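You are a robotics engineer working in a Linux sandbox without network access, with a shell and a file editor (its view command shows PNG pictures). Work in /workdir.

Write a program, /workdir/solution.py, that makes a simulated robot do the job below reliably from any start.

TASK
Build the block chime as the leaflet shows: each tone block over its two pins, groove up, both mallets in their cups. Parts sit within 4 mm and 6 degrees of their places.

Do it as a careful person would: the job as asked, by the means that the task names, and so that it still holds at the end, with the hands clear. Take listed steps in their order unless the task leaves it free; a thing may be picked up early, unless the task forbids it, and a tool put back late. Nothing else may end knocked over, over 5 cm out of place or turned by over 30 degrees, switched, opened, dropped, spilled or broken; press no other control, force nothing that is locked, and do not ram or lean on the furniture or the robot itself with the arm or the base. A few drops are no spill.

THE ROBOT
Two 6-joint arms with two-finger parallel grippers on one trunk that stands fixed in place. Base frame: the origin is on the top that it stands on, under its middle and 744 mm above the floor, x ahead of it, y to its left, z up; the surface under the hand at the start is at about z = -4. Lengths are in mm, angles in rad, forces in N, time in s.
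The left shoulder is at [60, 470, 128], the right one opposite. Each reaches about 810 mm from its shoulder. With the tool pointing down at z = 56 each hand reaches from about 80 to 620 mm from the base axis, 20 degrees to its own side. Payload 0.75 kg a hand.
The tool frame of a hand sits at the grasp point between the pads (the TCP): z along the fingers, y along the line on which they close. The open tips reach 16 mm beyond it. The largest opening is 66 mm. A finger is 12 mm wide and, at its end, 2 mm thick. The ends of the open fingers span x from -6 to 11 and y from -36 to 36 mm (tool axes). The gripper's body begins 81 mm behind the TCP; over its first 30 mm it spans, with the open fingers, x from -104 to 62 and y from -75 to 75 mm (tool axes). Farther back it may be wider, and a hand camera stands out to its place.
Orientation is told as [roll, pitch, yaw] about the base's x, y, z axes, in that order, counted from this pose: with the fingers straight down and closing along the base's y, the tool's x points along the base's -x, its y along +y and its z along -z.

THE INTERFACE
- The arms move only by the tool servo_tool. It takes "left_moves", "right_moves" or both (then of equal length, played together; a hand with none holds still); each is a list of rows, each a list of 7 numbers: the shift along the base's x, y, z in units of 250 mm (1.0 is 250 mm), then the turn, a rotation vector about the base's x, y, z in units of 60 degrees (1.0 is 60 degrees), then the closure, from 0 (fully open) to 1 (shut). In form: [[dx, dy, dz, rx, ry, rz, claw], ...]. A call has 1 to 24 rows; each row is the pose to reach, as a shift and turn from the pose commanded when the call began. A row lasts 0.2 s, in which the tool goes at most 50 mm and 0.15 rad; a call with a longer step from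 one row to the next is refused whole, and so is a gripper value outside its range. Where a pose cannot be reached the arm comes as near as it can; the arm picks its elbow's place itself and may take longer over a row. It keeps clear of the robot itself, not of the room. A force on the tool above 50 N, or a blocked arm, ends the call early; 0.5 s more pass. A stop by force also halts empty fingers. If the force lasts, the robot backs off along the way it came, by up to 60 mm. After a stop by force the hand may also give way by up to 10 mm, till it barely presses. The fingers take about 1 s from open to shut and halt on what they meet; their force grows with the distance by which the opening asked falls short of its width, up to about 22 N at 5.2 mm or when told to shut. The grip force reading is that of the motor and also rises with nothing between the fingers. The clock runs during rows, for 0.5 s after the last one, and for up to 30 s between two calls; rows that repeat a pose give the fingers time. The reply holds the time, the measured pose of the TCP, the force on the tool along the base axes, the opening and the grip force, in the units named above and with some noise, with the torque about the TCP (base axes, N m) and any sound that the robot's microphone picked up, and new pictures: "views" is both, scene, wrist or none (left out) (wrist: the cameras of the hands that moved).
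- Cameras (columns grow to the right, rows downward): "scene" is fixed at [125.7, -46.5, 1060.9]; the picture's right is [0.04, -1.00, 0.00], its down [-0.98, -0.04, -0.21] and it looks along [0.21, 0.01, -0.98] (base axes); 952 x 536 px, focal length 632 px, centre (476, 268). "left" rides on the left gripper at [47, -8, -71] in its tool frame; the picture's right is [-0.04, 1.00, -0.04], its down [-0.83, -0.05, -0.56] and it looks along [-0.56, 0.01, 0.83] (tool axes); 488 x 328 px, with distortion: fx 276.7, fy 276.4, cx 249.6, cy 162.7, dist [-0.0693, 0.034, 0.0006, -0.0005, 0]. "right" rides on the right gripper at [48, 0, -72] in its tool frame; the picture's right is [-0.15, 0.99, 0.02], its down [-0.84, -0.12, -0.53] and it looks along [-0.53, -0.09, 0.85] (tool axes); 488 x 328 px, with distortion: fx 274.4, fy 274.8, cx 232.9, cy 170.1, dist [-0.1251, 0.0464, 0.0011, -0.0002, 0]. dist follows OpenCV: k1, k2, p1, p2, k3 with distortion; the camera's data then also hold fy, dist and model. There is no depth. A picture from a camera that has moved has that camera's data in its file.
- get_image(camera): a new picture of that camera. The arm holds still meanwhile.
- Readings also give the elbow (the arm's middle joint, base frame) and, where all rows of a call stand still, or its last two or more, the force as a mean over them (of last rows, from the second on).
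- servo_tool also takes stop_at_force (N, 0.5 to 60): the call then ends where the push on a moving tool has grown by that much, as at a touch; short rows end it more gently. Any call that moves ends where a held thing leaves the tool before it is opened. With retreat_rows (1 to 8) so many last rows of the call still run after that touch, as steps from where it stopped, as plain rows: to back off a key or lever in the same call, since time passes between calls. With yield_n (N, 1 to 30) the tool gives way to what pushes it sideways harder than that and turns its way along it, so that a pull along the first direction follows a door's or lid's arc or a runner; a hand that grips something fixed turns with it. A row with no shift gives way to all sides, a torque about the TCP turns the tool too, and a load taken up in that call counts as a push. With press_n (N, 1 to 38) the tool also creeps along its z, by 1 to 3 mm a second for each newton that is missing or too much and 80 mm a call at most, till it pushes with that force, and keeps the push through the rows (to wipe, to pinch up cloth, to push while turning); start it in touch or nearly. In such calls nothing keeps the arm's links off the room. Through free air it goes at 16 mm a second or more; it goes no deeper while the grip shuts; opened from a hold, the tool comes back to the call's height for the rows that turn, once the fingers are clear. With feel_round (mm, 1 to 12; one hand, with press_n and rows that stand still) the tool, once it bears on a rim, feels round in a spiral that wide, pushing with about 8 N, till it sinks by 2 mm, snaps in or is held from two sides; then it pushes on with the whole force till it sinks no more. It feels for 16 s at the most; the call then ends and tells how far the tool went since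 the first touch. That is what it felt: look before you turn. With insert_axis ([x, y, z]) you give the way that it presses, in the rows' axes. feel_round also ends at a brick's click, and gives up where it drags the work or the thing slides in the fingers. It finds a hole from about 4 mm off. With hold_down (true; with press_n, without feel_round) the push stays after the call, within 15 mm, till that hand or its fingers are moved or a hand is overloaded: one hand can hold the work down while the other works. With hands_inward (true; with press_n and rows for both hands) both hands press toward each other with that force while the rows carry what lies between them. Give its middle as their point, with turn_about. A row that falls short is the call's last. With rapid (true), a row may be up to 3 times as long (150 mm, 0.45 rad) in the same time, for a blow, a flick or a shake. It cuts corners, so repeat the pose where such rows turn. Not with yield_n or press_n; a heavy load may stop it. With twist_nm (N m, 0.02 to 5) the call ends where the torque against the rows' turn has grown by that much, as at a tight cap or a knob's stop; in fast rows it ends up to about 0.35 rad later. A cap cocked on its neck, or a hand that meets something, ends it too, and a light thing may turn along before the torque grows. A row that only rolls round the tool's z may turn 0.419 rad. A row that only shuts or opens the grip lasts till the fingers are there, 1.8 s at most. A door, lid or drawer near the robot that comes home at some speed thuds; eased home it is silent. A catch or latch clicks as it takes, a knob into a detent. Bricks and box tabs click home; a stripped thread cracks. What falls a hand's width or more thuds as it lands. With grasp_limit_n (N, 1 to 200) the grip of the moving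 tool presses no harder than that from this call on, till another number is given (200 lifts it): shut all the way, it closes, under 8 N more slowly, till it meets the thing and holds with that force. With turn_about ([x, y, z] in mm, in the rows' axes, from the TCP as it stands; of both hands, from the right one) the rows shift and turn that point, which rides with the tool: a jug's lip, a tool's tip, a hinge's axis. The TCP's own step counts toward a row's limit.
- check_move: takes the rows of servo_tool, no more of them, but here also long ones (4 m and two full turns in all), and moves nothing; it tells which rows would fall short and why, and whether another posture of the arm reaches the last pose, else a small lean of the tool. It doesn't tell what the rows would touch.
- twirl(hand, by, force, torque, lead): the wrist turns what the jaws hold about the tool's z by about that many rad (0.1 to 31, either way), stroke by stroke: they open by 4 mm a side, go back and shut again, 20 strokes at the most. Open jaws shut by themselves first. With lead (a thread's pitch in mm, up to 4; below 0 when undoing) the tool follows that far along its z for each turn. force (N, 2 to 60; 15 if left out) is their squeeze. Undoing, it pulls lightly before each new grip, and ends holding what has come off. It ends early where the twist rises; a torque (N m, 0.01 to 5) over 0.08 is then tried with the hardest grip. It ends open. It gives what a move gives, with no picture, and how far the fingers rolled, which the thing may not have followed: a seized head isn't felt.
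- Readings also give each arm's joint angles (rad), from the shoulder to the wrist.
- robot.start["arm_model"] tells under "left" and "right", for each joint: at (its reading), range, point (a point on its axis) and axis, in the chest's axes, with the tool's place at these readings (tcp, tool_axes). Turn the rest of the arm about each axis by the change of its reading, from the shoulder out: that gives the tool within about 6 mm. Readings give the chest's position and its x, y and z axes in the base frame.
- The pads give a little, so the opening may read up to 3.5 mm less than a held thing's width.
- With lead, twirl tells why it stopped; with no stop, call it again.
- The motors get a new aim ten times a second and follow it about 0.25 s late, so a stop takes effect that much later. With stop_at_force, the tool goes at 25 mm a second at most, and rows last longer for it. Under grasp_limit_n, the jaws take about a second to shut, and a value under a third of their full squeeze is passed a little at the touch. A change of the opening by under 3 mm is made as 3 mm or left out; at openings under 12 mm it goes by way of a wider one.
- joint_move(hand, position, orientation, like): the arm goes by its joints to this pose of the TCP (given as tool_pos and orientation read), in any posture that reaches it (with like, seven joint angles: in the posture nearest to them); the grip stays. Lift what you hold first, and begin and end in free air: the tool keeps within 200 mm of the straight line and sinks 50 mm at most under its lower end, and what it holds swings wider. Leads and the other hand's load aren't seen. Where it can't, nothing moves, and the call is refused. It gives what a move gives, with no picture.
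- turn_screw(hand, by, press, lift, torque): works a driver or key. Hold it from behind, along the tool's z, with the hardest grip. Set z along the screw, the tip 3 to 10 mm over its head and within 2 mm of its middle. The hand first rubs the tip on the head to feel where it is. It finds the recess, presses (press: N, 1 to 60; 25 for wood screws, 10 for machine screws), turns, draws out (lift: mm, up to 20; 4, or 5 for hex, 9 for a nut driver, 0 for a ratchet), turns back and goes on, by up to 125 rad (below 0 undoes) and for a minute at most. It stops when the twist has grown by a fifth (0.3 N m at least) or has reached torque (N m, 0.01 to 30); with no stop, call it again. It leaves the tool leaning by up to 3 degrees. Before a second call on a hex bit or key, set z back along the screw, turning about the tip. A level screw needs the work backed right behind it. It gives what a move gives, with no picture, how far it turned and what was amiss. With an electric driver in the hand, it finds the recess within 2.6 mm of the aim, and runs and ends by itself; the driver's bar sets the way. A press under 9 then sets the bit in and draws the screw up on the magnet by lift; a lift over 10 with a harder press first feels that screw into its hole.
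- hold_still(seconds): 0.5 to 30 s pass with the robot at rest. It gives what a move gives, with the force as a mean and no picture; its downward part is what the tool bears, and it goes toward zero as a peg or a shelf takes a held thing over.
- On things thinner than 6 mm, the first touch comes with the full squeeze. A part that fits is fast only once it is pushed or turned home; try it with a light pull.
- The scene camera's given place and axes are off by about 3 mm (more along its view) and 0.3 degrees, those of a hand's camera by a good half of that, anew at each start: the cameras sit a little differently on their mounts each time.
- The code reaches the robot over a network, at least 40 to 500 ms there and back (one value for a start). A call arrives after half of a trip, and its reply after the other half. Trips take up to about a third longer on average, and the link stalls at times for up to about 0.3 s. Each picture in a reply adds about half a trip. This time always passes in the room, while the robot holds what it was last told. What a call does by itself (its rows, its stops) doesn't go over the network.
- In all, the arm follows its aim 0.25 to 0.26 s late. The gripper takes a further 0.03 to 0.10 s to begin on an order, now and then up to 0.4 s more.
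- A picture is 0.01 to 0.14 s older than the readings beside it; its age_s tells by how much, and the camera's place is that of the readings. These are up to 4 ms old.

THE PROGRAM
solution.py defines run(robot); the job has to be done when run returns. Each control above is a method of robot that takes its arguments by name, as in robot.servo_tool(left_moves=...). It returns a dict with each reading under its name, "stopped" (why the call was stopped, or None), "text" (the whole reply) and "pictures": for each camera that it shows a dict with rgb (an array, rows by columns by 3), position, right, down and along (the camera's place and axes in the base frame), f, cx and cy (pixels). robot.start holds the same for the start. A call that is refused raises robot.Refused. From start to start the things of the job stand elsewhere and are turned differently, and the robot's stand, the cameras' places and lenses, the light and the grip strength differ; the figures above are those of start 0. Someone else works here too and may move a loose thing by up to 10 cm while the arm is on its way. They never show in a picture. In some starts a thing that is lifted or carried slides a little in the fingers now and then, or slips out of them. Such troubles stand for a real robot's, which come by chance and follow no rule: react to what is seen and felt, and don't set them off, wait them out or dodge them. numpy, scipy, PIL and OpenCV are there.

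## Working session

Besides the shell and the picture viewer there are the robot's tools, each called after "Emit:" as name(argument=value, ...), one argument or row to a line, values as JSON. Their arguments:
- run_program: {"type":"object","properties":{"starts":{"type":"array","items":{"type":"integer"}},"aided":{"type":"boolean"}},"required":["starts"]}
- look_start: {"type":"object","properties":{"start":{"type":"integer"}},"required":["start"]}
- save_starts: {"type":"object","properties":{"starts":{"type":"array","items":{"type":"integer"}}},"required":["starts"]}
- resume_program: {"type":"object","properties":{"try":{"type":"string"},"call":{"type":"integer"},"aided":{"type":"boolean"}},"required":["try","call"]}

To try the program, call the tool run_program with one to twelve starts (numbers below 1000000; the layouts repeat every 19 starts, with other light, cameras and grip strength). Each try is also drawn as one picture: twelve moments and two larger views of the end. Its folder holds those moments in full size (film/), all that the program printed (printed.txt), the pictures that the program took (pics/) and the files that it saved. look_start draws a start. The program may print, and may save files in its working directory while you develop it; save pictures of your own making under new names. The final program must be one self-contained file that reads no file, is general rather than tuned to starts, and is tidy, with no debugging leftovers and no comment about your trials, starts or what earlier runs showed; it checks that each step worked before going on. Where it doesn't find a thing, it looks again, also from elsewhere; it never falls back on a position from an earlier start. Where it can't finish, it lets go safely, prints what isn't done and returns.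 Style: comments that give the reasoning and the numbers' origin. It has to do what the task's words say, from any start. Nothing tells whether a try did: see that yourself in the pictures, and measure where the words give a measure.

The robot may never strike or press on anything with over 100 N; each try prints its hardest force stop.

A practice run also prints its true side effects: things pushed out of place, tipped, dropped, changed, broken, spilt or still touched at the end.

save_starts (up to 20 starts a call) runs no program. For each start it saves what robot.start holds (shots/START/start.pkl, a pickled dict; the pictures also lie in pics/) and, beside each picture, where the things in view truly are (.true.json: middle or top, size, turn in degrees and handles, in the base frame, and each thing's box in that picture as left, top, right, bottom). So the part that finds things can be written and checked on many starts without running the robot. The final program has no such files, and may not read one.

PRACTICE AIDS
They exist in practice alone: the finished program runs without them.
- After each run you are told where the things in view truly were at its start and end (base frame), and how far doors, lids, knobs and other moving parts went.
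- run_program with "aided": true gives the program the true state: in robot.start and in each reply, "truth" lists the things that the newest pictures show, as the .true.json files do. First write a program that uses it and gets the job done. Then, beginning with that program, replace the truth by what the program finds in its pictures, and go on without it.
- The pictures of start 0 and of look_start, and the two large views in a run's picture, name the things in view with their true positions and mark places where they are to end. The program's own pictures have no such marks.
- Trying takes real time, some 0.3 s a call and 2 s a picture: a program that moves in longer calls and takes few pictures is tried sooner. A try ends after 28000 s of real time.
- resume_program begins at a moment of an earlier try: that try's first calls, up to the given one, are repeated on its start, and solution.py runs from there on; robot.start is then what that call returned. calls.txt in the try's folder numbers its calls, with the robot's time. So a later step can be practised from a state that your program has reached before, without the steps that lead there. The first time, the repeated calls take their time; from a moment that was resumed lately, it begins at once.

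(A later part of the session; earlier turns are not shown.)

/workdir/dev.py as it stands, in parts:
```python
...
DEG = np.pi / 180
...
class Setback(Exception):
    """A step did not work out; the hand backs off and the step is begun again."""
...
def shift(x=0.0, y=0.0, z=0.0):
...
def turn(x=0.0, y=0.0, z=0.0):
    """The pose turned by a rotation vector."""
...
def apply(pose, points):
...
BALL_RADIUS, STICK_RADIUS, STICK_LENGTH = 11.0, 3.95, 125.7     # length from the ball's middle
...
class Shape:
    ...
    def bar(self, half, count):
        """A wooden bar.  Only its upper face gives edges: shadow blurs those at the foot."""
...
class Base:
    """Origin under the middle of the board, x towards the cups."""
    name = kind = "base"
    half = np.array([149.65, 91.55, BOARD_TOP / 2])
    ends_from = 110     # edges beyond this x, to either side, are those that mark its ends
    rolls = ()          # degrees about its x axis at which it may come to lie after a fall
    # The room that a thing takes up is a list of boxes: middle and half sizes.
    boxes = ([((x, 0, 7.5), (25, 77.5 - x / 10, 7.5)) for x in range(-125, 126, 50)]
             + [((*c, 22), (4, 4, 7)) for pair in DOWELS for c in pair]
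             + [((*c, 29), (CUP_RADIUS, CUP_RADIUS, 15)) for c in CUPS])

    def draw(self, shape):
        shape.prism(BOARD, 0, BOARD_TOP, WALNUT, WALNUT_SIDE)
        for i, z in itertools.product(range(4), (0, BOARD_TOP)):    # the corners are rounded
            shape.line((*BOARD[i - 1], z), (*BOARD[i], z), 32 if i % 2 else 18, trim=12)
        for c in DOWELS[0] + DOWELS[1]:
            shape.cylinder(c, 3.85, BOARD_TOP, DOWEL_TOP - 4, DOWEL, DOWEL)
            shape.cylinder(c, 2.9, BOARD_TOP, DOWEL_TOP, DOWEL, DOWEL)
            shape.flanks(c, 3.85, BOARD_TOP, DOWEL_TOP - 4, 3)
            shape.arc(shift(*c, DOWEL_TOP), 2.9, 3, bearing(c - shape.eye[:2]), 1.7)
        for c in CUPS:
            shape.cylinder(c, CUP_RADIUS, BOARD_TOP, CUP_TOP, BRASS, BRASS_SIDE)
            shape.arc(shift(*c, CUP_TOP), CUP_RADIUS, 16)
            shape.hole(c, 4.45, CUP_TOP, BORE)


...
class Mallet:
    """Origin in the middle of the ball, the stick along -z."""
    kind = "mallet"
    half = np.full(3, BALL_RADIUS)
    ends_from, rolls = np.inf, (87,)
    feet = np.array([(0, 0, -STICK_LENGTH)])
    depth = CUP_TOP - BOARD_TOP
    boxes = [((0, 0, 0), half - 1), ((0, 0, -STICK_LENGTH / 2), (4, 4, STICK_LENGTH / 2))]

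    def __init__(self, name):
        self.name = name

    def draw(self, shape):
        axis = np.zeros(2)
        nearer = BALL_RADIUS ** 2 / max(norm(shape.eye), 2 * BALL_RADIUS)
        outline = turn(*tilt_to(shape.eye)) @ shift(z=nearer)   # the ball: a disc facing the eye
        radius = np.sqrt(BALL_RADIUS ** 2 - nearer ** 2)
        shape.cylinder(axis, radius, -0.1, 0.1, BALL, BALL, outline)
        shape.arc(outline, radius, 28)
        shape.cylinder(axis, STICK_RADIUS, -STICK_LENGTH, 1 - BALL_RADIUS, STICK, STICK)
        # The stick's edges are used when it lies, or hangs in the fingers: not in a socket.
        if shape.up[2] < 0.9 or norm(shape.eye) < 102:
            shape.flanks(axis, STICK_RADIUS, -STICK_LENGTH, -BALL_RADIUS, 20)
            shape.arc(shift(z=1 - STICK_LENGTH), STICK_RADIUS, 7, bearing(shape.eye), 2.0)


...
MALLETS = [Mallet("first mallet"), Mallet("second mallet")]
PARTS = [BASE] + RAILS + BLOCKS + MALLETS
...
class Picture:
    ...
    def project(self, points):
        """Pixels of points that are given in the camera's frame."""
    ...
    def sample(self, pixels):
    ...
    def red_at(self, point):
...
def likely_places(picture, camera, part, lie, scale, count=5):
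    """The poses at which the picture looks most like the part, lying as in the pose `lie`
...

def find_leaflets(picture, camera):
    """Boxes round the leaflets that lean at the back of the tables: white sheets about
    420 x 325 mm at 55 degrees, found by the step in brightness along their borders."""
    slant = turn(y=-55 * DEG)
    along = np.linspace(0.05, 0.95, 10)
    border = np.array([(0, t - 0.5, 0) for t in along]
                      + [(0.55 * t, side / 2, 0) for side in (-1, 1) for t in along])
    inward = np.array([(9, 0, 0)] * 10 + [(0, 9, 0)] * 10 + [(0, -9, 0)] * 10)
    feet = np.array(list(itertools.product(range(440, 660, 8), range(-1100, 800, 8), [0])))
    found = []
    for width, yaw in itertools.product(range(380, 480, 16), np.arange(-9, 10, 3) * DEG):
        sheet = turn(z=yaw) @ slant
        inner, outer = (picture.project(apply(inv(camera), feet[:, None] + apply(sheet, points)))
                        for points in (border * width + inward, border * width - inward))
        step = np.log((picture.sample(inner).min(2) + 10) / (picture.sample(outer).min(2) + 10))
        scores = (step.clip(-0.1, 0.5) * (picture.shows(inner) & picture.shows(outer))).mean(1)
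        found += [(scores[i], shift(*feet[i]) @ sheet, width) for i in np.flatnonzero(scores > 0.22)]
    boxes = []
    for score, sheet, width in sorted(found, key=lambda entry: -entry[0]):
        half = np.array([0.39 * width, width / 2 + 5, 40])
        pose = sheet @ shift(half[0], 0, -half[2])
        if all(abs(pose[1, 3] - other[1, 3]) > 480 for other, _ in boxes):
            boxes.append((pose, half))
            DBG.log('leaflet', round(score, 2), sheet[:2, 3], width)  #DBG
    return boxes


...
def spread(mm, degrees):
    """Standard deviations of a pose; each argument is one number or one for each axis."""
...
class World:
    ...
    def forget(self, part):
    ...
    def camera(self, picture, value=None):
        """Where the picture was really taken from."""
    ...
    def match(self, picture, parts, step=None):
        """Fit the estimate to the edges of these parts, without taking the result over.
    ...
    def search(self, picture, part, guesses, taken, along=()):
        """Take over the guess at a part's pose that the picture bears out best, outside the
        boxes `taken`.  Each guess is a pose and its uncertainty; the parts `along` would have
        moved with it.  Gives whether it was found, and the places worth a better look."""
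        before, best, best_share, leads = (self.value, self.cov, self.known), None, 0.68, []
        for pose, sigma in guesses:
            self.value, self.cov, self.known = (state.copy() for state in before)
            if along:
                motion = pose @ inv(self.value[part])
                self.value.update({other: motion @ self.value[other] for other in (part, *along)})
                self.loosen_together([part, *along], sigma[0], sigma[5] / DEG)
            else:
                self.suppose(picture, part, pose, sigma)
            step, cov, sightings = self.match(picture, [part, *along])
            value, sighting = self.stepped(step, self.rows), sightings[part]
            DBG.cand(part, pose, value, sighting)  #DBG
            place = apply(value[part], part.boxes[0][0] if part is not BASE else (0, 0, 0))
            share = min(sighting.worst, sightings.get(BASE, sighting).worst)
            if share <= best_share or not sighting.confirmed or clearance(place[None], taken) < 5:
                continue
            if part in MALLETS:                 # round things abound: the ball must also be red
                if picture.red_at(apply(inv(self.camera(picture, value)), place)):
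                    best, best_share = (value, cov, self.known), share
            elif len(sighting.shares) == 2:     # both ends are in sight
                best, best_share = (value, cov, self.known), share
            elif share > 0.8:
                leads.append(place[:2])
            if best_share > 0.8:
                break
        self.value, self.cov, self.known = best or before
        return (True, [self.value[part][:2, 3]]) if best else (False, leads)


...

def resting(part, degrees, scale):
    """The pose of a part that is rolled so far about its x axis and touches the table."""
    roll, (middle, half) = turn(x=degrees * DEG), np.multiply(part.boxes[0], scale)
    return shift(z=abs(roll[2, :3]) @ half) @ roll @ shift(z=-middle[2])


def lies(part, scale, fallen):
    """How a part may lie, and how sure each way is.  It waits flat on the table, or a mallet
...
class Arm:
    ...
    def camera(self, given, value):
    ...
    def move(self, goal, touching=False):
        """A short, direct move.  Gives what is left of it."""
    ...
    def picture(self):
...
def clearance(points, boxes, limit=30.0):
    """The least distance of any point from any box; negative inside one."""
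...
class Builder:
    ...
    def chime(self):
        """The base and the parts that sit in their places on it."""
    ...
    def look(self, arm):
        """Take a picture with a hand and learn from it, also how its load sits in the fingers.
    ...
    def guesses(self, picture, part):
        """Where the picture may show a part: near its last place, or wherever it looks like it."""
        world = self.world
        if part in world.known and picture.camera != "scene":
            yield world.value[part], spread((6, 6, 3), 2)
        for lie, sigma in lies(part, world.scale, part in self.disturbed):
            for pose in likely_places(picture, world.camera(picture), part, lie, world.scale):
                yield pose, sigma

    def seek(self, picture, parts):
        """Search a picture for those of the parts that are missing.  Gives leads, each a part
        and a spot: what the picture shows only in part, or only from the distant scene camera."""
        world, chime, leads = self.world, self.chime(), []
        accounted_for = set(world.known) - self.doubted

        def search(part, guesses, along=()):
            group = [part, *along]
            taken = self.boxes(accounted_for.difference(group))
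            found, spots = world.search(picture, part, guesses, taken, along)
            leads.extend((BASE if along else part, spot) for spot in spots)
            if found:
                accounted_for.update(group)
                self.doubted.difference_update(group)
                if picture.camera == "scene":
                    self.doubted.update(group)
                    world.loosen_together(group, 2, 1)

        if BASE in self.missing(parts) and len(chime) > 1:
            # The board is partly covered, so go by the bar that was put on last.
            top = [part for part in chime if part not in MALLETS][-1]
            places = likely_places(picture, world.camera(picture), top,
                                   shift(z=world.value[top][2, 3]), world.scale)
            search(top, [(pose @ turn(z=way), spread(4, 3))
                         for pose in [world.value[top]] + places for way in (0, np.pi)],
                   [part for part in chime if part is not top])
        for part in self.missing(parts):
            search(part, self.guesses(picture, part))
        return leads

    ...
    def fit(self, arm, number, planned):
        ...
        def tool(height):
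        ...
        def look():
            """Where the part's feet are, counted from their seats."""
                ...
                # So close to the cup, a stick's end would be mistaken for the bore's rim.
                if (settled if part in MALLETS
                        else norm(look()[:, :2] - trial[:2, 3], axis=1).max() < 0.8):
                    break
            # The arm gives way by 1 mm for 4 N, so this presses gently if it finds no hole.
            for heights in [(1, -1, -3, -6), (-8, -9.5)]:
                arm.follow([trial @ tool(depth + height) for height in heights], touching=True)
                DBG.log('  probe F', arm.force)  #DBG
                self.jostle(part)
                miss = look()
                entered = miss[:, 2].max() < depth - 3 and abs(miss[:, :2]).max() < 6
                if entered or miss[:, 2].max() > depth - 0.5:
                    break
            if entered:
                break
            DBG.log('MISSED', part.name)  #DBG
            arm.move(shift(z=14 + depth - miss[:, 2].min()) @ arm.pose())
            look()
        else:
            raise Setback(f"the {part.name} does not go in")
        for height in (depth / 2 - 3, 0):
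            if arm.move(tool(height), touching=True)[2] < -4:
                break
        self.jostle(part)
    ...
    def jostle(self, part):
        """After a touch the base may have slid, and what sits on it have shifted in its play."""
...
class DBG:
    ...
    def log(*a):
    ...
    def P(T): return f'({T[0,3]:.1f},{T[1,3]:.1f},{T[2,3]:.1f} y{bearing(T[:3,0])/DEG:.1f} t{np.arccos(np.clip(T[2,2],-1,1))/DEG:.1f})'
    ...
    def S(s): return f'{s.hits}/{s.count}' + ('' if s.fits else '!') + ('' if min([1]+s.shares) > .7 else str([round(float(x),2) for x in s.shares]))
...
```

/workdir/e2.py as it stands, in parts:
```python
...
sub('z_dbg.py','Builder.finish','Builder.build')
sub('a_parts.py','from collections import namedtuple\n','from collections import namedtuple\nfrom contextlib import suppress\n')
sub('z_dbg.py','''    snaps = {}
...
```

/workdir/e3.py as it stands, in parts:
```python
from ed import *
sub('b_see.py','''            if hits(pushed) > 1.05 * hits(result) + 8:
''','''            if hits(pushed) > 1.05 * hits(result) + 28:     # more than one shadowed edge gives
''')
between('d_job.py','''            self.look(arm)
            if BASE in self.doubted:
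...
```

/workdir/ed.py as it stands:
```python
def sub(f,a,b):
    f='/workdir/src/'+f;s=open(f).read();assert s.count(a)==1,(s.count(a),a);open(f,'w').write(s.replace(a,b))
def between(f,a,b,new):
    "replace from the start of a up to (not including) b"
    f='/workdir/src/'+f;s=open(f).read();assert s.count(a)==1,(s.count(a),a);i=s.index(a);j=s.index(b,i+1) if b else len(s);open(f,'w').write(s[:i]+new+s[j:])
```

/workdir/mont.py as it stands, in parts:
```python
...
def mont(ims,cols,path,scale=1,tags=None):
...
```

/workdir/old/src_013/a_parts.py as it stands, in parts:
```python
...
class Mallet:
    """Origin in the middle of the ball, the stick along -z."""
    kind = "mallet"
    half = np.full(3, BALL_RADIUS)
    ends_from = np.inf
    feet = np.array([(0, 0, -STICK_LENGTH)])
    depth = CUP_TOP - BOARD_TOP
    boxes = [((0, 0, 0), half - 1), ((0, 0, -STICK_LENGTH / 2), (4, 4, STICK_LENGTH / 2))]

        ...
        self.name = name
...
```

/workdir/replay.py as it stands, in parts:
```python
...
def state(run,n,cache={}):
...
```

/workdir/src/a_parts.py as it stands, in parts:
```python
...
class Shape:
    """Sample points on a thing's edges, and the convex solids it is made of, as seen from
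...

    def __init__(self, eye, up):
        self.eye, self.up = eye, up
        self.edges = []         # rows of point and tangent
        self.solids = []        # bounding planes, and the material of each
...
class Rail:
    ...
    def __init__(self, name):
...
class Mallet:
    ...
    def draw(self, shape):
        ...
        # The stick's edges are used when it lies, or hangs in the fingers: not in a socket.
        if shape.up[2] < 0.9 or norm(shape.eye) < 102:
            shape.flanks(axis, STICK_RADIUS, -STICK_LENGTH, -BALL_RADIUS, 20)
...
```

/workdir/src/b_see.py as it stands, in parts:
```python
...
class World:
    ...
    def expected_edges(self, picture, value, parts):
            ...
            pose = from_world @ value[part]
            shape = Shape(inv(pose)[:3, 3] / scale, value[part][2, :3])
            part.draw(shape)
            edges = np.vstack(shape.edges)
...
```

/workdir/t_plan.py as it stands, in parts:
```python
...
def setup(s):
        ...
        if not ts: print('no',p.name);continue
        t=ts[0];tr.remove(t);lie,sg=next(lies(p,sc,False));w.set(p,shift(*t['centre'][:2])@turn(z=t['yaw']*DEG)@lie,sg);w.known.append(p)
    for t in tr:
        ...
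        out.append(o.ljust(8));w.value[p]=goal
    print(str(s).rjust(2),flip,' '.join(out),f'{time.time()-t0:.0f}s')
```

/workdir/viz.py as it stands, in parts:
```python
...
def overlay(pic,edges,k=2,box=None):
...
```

```bash
cd /workdir && sed -i 's/|RELAY|/|TURN|/' rep && ./rep 017 "check "
```

```text
== 017_start101 9 placed; Not done: first mallet, second mallet.  Last trouble: the first mallet was not found.
[436] SETBACK a finger met something beside the purple block
[548] PLACED first mallet (462.5,-255.4,150.7 y-0.0 t1.1) [ 1.82 2.06 19.82] False
[548] SETBACK the first mallet is not seen in its place
[629] SETBACK the first mallet was not found
[711] SETBACK the first mallet was not found
[793] SETBACK the first mallet was not found
[875] SETBACK the first mallet was not found
[957] SETBACK the first mallet was not found
== 017_start103 8 placed; Not done: first mallet, second mallet.  Last trouble: the second mallet is not seen in the fingers.
[205] MISSED orange block
[479] SETBACK the second mallet is not seen in the fingers
[510] SETBACK the second mallet is not seen in the fingers
[535] SETBACK the right arm stopped in row 6 (right hand): the held thing left the tool; the commanded pose is
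[556] SETBACK the second mallet is not seen in the fingers
[583] SETBACK the second mallet is not seen in the fingers
[671] SETBACK the second mallet was not found
[695] SETBACK the second mallet is not seen in the fingers
== 017_start104 10 placed; The chime is built.
== 017_start105 10 placed; The chime is built.
== 017_start109 10 placed; The chime is built.
[333] check right hand would fall short: row 16 (row 16: the arm would meet the robot's body; short by 77.0 mm
[334] check right hand would fall short: row 19 (row 19: the arm would meet the robot's body; short by 75.0 mm
[335] check right hand would fall short: row 20 (row 20: the arm would meet the robot's body; short by 71.0 mm
[336] check right hand would fall short: row 20 (row 20: the arm would meet the robot's body; short by 64.0 mm
[337] check right hand would fall short: row 14 (row 14: the arm would meet the robot's body; short by 66.0 mm
[338] check right hand would fall short: row 18 (row 18: the arm would meet the robot's body; short by 60.0 mm
[339] check right hand would fall short: row 16 (row 16: the arm would meet the robot's body; short by 71.0 mm
[340] check right hand would fall short: row 19 (row 19: the arm would meet the robot's body; short by 70.0 mm
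[341] check right hand would fall short: row 14 (row 14: the arm would meet the robot's body; short by 60.0 mm
[342] check right hand would fall short: row 21 (row 21: the arm would meet the robot's body; short by 68.0 mm
[343] check right hand would fall short: row 19 (row 19: the arm would meet the robot's body; short by 50.0 mm
[344] check right hand would fall short: row 16 (row 16: the arm would meet the robot's body; short by 70.0 mm
[345] check right hand would fall short: row 19 (row 19: the arm would meet the robot's body; short by 70.0 mm
[346] check right hand would fall short: row 16 (row 16: the arm would meet the robot's body; short by 72.0 mm
== 017_start111 10 placed; The chime is built.
== 017_start112 10 placed; The chime is built.
== 017_start99 10 placed; The chime is built.
[226] MISSED red block
[288] check right hand would fall short: row 14 (row 14: the arm would meet the robot's body; short by 8.0 mm 
[292] check right hand would fall short: row 14 (row 14: the arm would meet the robot's body; short by 8.0 mm 
```

```bash
cd /workdir && export OMP_NUM_THREADS=1 && W=175 ./lg 017:101 520 553 "cand|travel"; echo; W=175 ./lg 017:103 462 482 "cand|travel" | head -24; grep -n "look\|in hand? 0 0 0" runs/017_start103/log.txt | awk -F'[][]' '$2>=470 && $2<=512{print $2}' | tr '\n' ' '
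```

```text
[521] look right bas:117/118 1ra:6/6 2ra:7/9 yel:1/1 gre:27/27 blu:47/47 pur:64/64 1ma:25/28
[524] look right bas:95/96 1ra:6/6 2ra:5/5 blu:15/15 pur:69/69 1ma:28/28 2ma:28/28
[525] move (295.8,-342.5,142.4 y30.0 t8.0) left [-1.37 -0.11 -0.88 -0.19 0.14 -0. ] F [0.8 0.4 2.6]
[526] move (295.8,-342.5,142.4 y30.0 t8.0) left [-0.48 0.71 0.66 -0.1 -0.01 -0.01] F [1.7 0.1 2.1]
[527] move T (295.8,-342.5,129.4 y30.0 t8.0) left [ 1.71 1.03 -0.41 0.03 -0.06 -0.01] F [ 1.2 -0.1 3.2]
[528] move T (295.8,-342.5,122.4 y30.0 t8.0) left [ 1.8 1.42 -0.38 0.09 -0.16 -0.03] F [1.5 0.5 2. ]
[529] gap 16.20 20.44
[530] move (295.8,-342.5,159.0 y30.0 t8.0) left [ 0.67 0.83 -1.4 -0.02 0.11 -0.08] F [ 0.6 -0.5 -4.2]
[533] in hand? 0 0 0.00 12/12
[533] in hand? 0 0 -0.14 12/12
[533] in hand? 0 0 0.14 12/12
[533] in hand? 0 0 -0.31 12/12
[533] in hand? 0 0 0.31 12/12
[533] in hand? 0 8 0.00 4/11!
[533] in hand? -12 0 0.00 0/15!
[533] look bas:32/35 1ra:12/12 2ra:4/6 red:14/14 ora:43/43 yel:77/77 gre:90/90 blu:86/86 pur:73/73 1ma:34/47 hold (-6.0,-0.1,-2.4 y-30.4 t9.9) d [ 7.26 -0.1 -0.91 0.96 -1.57 0
[533] feet [11.84 4.14 27.38]
[536] look bas:31/47[0.59] 1ra:6/6 2ra:7/9 red:3/3 ora:28/28 yel:59/59 gre:61/61 blu:79/79 pur:78/78 1ma:33/47 hold (-4.2,-0.1,-2.7 y-30.3 t9.1) d [-1.83 0.01 0.26 0.07 0.78 0
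[536] feet [ 0.56 -2.57 12.54]
[537] move (466.7,-253.9,162.5 y30.1 t9.1) left [ 0.83 -0.15 -0.55 0.04 0.21 -0.1 ] F [10.7 5. 0.8]
[538] probe F [ 5. 2.3 11. ]
[539] look bas:37/42 1ra:5/5 2ra:5/8 ora:18/18 yel:47/47 gre:76/76 blu:77/77 pur:75/75 1ma:30/40 hold (-3.7,0.2,-2.6 y-30.2 t8.0) d [-0.49 0.26 -0.06 -0.51 1.07 -0.07]
[539] feet [-1.18 0.97 -3.3 ]
[540] move T (466.3,-254.4,143.3 y30.0 t8.0) left [ 0.33 -0.79 -9.58 -0.62 0.94 0.02] F [7.6 3.2 8.7]
[545] look right bas:63/85[0.67] 1ra:12/14 2ra:11/15 red:12/12 ora:39/39 yel:48/48 gre:58/58 blu:90/90 pur:88/88 1ma:3/25!
[548] look right bas:45/57 1ra:8/8 2ra:6/7 ora:6/6 yel:14/14 gre:34/34 blu:51/51 pur:86/86 1ma:2/28!
[548] PLACED first mallet (462.5,-255.4,150.7 y-0.0 t1.1) [ 1.82 2.06 19.82] False
[548] SETBACK the first mallet is not seen in its place
[553] look right bas:123/147 1ra:7/8 2ra:6/9 red:2/2 ora:11/11 yel:15/15 gre:34/34 blu:59/59 pur:94/94 1ma:0/28!

[464] look right bas:66/67 1ra:22/26 2ra:4/5 red:49/50 ora:60/60 yel:58/59 gre:57/57 blu:71/71 pur:84/84
[464] PLACED purple block (400.3,-196.8,35.2 y0.4 t0.4) [ 0.02 -1.11 -0.31 0.02 -1.02 0.1 ] True
[464] PICK second mallet right (247.9,-342.3,123.3 y0.1 t0.0) cost 0.02 grasp (1.3,0.8,3.8 y30.0 t8.0) open 34.65
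[467] look right bas:111/112 1ra:3/5[0.69] 2ra:3/7! ora:12/12 yel:39/41 gre:71/71 blu:93/93 pur:98/98 1ma:2/2 2ma:27/27
[470] look right bas:91/93 1ra:3/5[0.69] blu:15/15 pur:56/56 1ma:28/28 2ma:28/28
[471] move (249.8,-341.2,145.1 y30.1 t8.0) left [-0.35 -0.13 -1.37 0.02 0.35 -0.15] F [0.5 0.7 2.8]
[472] move (249.8,-341.2,145.1 y30.1 t8.0) left [-0.06 -0.03 0.13 0.17 0.1 -0.15] F [0.3 0.8 1.5]
[473] move T (249.8,-341.2,132.1 y30.1 t8.0) left [-0.2 0.71 -0.6 -0.02 0.21 -0.07] F [0.2 0.5 2.5]
[474] move T (249.8,-341.2,125.1 y30.1 t8.0) left [ 0.25 0.96 -0.4 0.01 0.23 0.03] F [0.8 0.5 2.9]
[475] gap 17.30 20.65
[476] move (249.8,-341.2,162.0 y30.1 t8.0) left [ 0.92 -0.06 -0.49 -0.02 -0.28 -0.01] F [-0.1 1.1 -2.4]
[479] in hand? 0 0 0.00 11/11
[479] in hand? 0 0 -0.14 11/11
[479] in hand? 0 0 0.14 11/11
[479] in hand? 0 0 -0.31 11/11
[479] in hand? 0 0 0.31 10/10
[479] in hand? 0 8 0.00 5/11
[479] in hand? -12 0 0.00 1/15!
[479] in hand? 12 0 0.00 14/48!
[479] in hand? 0 8 -0.14 6/11
[479] in hand? 0 8 0.14 5/11
[479] in hand? 0 8 -0.31 6/13
[479] in hand? 0 8 0.31 4/10!
[479] in hand? -12 0 -0.14 1/15!
470 479 479 479 491 498 501 510 510 510 
```

```bash
cd /workdir && export OMP_NUM_THREADS=1 && cat > /tmp/e.py <<'E'
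import sys;sys.path.insert(0,'/workdir')
from ed import *
sub('a_parts.py','''    def __init__(self, eye, up):
        self.eye, self.up = eye, up
''','''    def __init__(self, eye, up, held=False):
        self.eye, self.up, self.held = eye, up, held
''')
sub('a_parts.py',"or norm(shape.eye) < 102:","or shape.held:")
sub('b_see.py','''            shape = Shape(inv(pose)[:3, 3] / scale, value[part][2, :3])
''','''            shape = Shape(inv(pose)[:3, 3] / scale, value[part][2, :3],
                          any(arm.part is part for arm in self.arms.values()))
''')
E
python /tmp/e.py; python build.py dev; W=150 ./lg 017:103 480 560 "cand.*!|travel|in hand|  move" | head -40;  W=150 ./lg 017:101 553 556 "travel" | head -24; K=1.3 python replay.py 017:101 553 556 017:103 491 498 501 510
```

```text
[491] look right bas:14/14 2ra:0/3!
[491] cand second mallet 0.56 (57.3,-205.1,9.8 y-92.1 t87.0) s 0.939 44/67
[491] cand second mallet 0.56 (57.0,-200.8,0.6 y-93.5 t90.1) s 0.939 46/65
[495] PICK second mallet right (57.0,-200.8,0.6 y-93.5 t90.1) cost 21.91 grasp (-0.0,9.2,4.1 y90.0 t60.0) open 34.65
[498] look right bas:47/49 1ra:2/2 2ra:2/2 ora:1/4! yel:3/7! gre:33/36 blu:44/55 pur:72/79 2ma:45/53
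[501] look right bas:35/35 1ra:1/1 2ra:3/6 blu:41/44 pur:78/80 2ma:73/73
[505] gap 19.00 20.65
[510] SETBACK the second mallet is not seen in the fingers
[522] look right bas:13/13 2ra:0/1!
[522] cand second mallet 0.57 (63.9,-208.2,-0.6 y-88.9 t90.6) s 0.939 48/67
[522] PICK second mallet right (63.9,-208.2,-0.6 y-88.9 t90.6) cost 24.25 grasp (-0.0,9.2,4.1 y90.1 t60.0) open 34.65
[525] look right bas:51/55 1ra:1/1 2ra:2/2 ora:1/5! yel:5/10 gre:11/16 blu:40/47 pur:75/77 2ma:49/52
[528] look right bas:42/43 2ra:3/5 gre:11/12 blu:61/66 pur:76/78 2ma:73/73
[532] gap 19.00 20.65
[535] SETBACK the right arm stopped in row 6 (right hand): the held thing left the tool; the commanded pose is now the measured one
[541] look right bas:14/14 2ra:3/4
[541] cand second mallet 0.56 (65.9,-219.3,9.8 y-77.8 t87.0) s 0.939 46/62
[541] cand second mallet 0.56 (65.9,-214.9,-0.9 y-78.6 t89.3) s 0.939 49/61
[541] PICK second mallet right (65.9,-214.9,-0.9 y-78.6 t89.3) cost 24.78 grasp (-0.0,9.2,4.1 y90.1 t60.0) open 34.65
[544] look right bas:63/66 1ra:0/1! 2ra:0/3! red:2/3 ora:2/5! yel:1/6! gre:7/10 blu:18/20 pur:49/49 2ma:48/53
[547] look right bas:37/39 2ra:8/15 ora:0/3! yel:3/7! gre:21/22 blu:57/59 pur:61/62 2ma:73/73
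[551] gap 19.00 20.65
[556] SETBACK the second mallet is not seen in the fingers
[553] look right bas:123/147 1ra:7/8 2ra:6/9 red:2/2 ora:11/11 yel:15/15 gre:34/34 blu:59/59 pur:94/94 1ma:0/28!
[553] cand first mallet 0.00 (462.5,-255.4,150.7 y-0.0 t1.1) s 0.929 0/28!
[553] cand first mallet 0.43 (507.5,-147.4,121.5 y0.0 t0.0) s 0.929 9/28!
[553] cand first mallet 0.43 (554.8,-161.8,121.5 y-0.0 t0.0) s 0.929 9/27!
[553] cand first mallet 0.43 (530.5,-211.5,121.5 y0.0 t0.0) s 0.929 10/28!
[553] cand first mallet 0.42 (424.5,-281.9,121.5 y0.0 t0.0) s 0.929 6/21!
[553] cand first mallet 0.39 (462.4,-238.0,121.4 y-0.0 t0.0) s 0.929 5/28!
[553] cand first mallet 0.41 (533.3,-181.5,9.8 y-180.0 t87.0) s 0.929 20/65!
[553] cand first mallet 0.41 (533.3,-181.5,9.8 y0.0 t87.0) s 0.929 21/69!
[553] cand first mallet 0.38 (462.6,-257.6,9.8 y-40.3 t87.0) s 0.929 10/23!
[553] cand first mallet 0.36 (703.4,-275.6,9.8 y-12.5 t87.0) s 0.929 21/74!
[553] cand first mallet 0.36 (368.3,-1.7,9.8 y110.0 t87.0) s 0.929 0/2!
[553] cand first mallet 0.41 (535.4,-179.8,6.6 y-5.0 t87.0) s 0.929 22/75!
[553] cand first mallet 0.41 (533.8,-181.0,8.9 y175.0 t87.0) s 0.929 21/65!
[553] cand first mallet 0.38 (463.3,-259.0,17.7 y-39.5 t83.4) s 0.929 12/35!
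[553] cand first mallet 0.36 (361.2,-59.1,20.0 y-80.0 t87.0) s 0.929 4/7
[553] cand first mallet 0.35 (688.2,-276.9,21.7 y-10.0 t88.8) s 0.929 24/74!
[553] cand first mallet 0.37 (458.0,-270.4,40.2 y-39.1 t81.9) s 0.929 33/64
[553] cand first mallet 0.35 (508.3,-201.6,47.7 y-5.0 t87.0) s 0.929 11/69!
[553] cand first mallet 0.35 (360.6,-89.1,49.8 y-80.0 t87.0) s 0.929 5/21!
[553] cand first mallet 0.35 (364.9,-127.6,50.2 y-80.0 t87.0) s 0.929 6/19!
[553] cand first mallet 0.34 (362.6,-49.6,51.4 y100.0 t87.0) s 0.929 1/13!
[556] look right bas:96/128 1ra:5/5 2ra:5/6 red:96/96 ora:101/101 yel:102/102 gre:82/82 blu:75/75 pur:86/86 1ma:8/25!
[556] cand first mallet 0.00 (461.6,-256.7,149.5 y-0.0 t1.1) s 0.929 8/25!
```

View /workdir/v/m1.png

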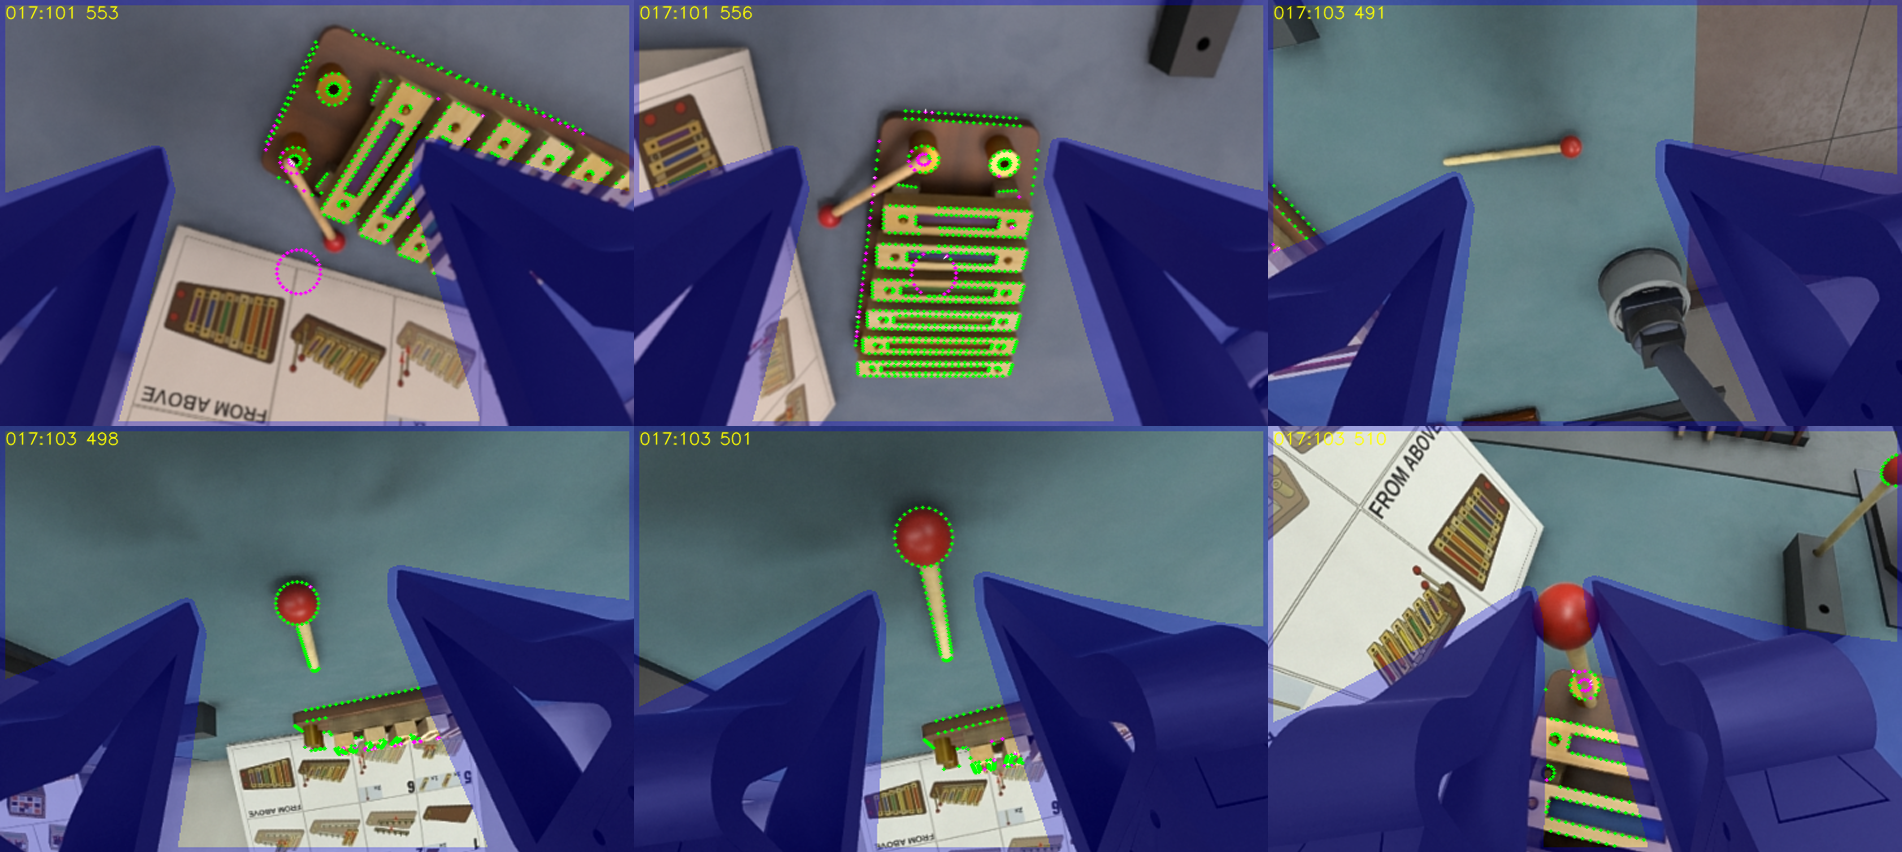

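```bash
cd /workdir && export OMP_NUM_THREADS=1 && cat > /tmp/e.py <<'E'
import sys;sys.path.insert(0,'/workdir')
from ed import *
F='d_job.py'
between(F,'''            if entered:
                break
            DBG.log('MISSED''','''        self.jostle(part)
        let_go''','''            height = miss[:, 2].min()
            if entered:
                height = depth - 12 - arm.move(tool(depth - 12), touching=True)[2]
                if height < depth - 7.5:
                    break
            DBG.log('MISSED', part.name, entered)  #DBG
            arm.move(shift(z=14 + depth - height) @ arm.pose())
            look()
        else:
            raise Setback(f"the {part.name} does not go in")
        for height in np.arange(0, height - 1, 8)[::-1]:
            if arm.move(tool(height), touching=True)[2] < -4:
                break
''')
sub('b_see.py','''def find_leaflets(''','''def likely_sticks(picture, camera, ball, scale):
    """The poses of a fallen mallet with its ball at that point in which the picture looks most
    like its stick: a line that is paler and yellower than both its sides, and then ends."""
    poses = [shift(*ball) @ turn(z=yaw * DEG) @ turn(x=slope * DEG)
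             for yaw in range(0, 360, 3) for slope in range(39, 120, 8)]
    probes = np.array([[(x, 0, -STICK_LENGTH * t) for t in np.arange(0.17, 1.14, 0.08)]
                       for x in (0, -7, 7)]).reshape(-1, 3) * scale
    pixels = picture.project(np.array([apply(inv(camera) @ pose, probes) for pose in poses]))
    paleness = (np.log(picture.sample(pixels) + 10) @ (1, 1, -1)).reshape(len(poses), 3, -1)
    ridge = (paleness[:, 0] - paleness[:, 1:].max(1)).clip(0, 0.3)
    return [poses[i] for i in np.argsort(ridge[:, -2:].sum(1) - ridge[:, :-2].sum(1))[:3]]


def find_leaflets(''')
sub('b_see.py','''        before, best, best_share, leads = (self.value, self.cov, self.known), None, 0.68, []
''','''        before, best, leads = (self.value, self.cov, self.known), None, []
        needed = 0.58 if part in MALLETS else 0.68      # a round stick's shaded side is faint
''')
between('b_see.py','''            if share <= best_share or not''','''        self.value, self.cov, self.known = best or before''','''            if share < needed or not sighting.confirmed or clearance(place[None], taken) < 5:
                continue
            # A bar must show both its ends; a ball must be red, as round things abound.
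            if (picture.red_at(apply(inv(self.camera(picture, value)), place)) if part in MALLETS
                    else len(sighting.shares) == 2):
                best, needed = (value, cov, self.known), share + 0.07
                if share > 0.8:
                    break
            elif share > 0.8 and part not in MALLETS:
                leads.append(place[:2])
''')
between('b_see.py','''def resting(part, degrees, scale):''',None,'''def resting(bar, degrees, scale):
    """The pose of a bar that is rolled so far about its length and touches the table."""
    roll, half = turn(x=degrees * DEG), bar.half * scale
    return shift(z=abs(roll[2, :3]) @ half) @ roll @ shift(z=-half[2])


def likely_poses(picture, camera, part, scale, fallen):
    """Guesses at a part's pose, each with its uncertainty.  It waits flat on the table, or a
    mallet upright in its holder, whose floor is 5 mm thick.  Once fallen it may be on another
    face, and may lean on something or lie on top of the chime."""
    flat, loose = spread((4, 4, 0.3), (0.1, 0.1, 3)), spread((5, 5, 12), (7, 7, 3))

    def places(lie):
        return likely_places(picture, camera, part, lie, scale)

    if part in MALLETS:
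        for pose in places(shift(z=(STICK_LENGTH + 5) * scale)):
            yield pose, spread((4, 4, 1.5), (2, 2, 1))
        for height in (0, 20, 50) * fallen:
            for ball in places(shift(z=BALL_RADIUS * scale + height)):
                if picture.red_at(apply(inv(camera), ball[:3, 3])):
                    for pose in likely_sticks(picture, camera, ball[:3, 3], scale):
                        yield pose, loose if height else spread((4, 4, 0.5), 3)
    else:
        for height, roll in itertools.product((0, 10, 42), part.rolls) if fallen else [(0, 0)]:
            for pose in places(shift(z=height) @ resting(part, roll, scale)):
                yield pose, loose if height else flat


''')
sub('a_parts.py',"    ends_from, rolls = np.inf, (87,)\n","    ends_from = np.inf\n")
sub('a_parts.py',"    rolls = ()          # degrees about its x axis at which it may come to lie after a fall","    rolls = (0,)        # degrees about its x axis at which it can lie")
between(F,'''        for lie, sigma in lies(''','''
    def seek(''','''        yield from likely_poses(picture, world.camera(picture), part, world.scale,
                                part in self.disturbed)
''')
E
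python /tmp/e.py; python build.py dev; sed -i 's/lie,sg=next(lies(p,sc,False))/lie,sg=shift(z=130.7*sc*(p in MALLETS)),spread(1,1)/' t_plan.py
cat > t_seek.py <<'E'
"t_seek.py RUN:START part calls...: search recorded pictures for a part with the present code"
import sys,os,replay,dev,time
from dev import *
from viz import overlay;from mont import mont
ims=[];tags=[]
for a in sys.argv[1:]:
    if ':' in a: run=a;continue
    if not a.isdigit(): p=[q for q in PARTS if q.name.replace('first ','1').replace('second ','2').startswith(a)][0];continue
    b,pic=replay.state(run,int(a));w=b.world;w.forget(p);b.disturbed.add(p);DBG.lines=[];t0=time.time();leads=b.seek(pic,[p])
    if os.environ.get('V'): print('\n'.join(DBG.lines))
    sg=w.match(pic,list(w.known))[2]
    print(run,a,p.name,(DBG.P(w.value[p]),DBG.S(sg[p])) if p in w.known else 'NOT FOUND',np.round([l[1] for l in leads]).tolist(),len(DBG.lines),f'{time.time()-t0:.0f}s')
    if p in w.known: w.match(pic,[p])
    ims.append(overlay(pic,DBG.edges if p in w.known else None,1.3*(1 if pic.camera!='scene' else .512)));tags.append(run+' '+a)
mont(ims,min(3,len(ims)),'v/m1.png',1,tags)
E
python t_seek.py 017:101 1ma 553 556 017:103 2ma 491 522 541
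```

```text
017:101 553 first mallet ('(533.0,-181.7,10.2 y138.7 t109.8)', '49/57') [[533.0, -182.0]] 7 1s
017:101 556 first mallet ('(533.3,-181.9,10.2 y89.8 t39.2)', '28/42') [[533.0, -182.0]] 17 2s
017:103 491 second mallet ('(57.2,-205.5,10.3 y-73.4 t55.0)', '59/75') [[57.0, -205.0]] 20 2s
017:103 522 second mallet ('(64.0,-213.2,10.3 y-86.8 t86.1)', '45/69') [[64.0, -213.0]] 17 2s
017:103 541 second mallet ('(65.8,-216.3,2.8 y-74.2 t78.3)', '62/69') [[66.0, -216.0]] 9 1s
```

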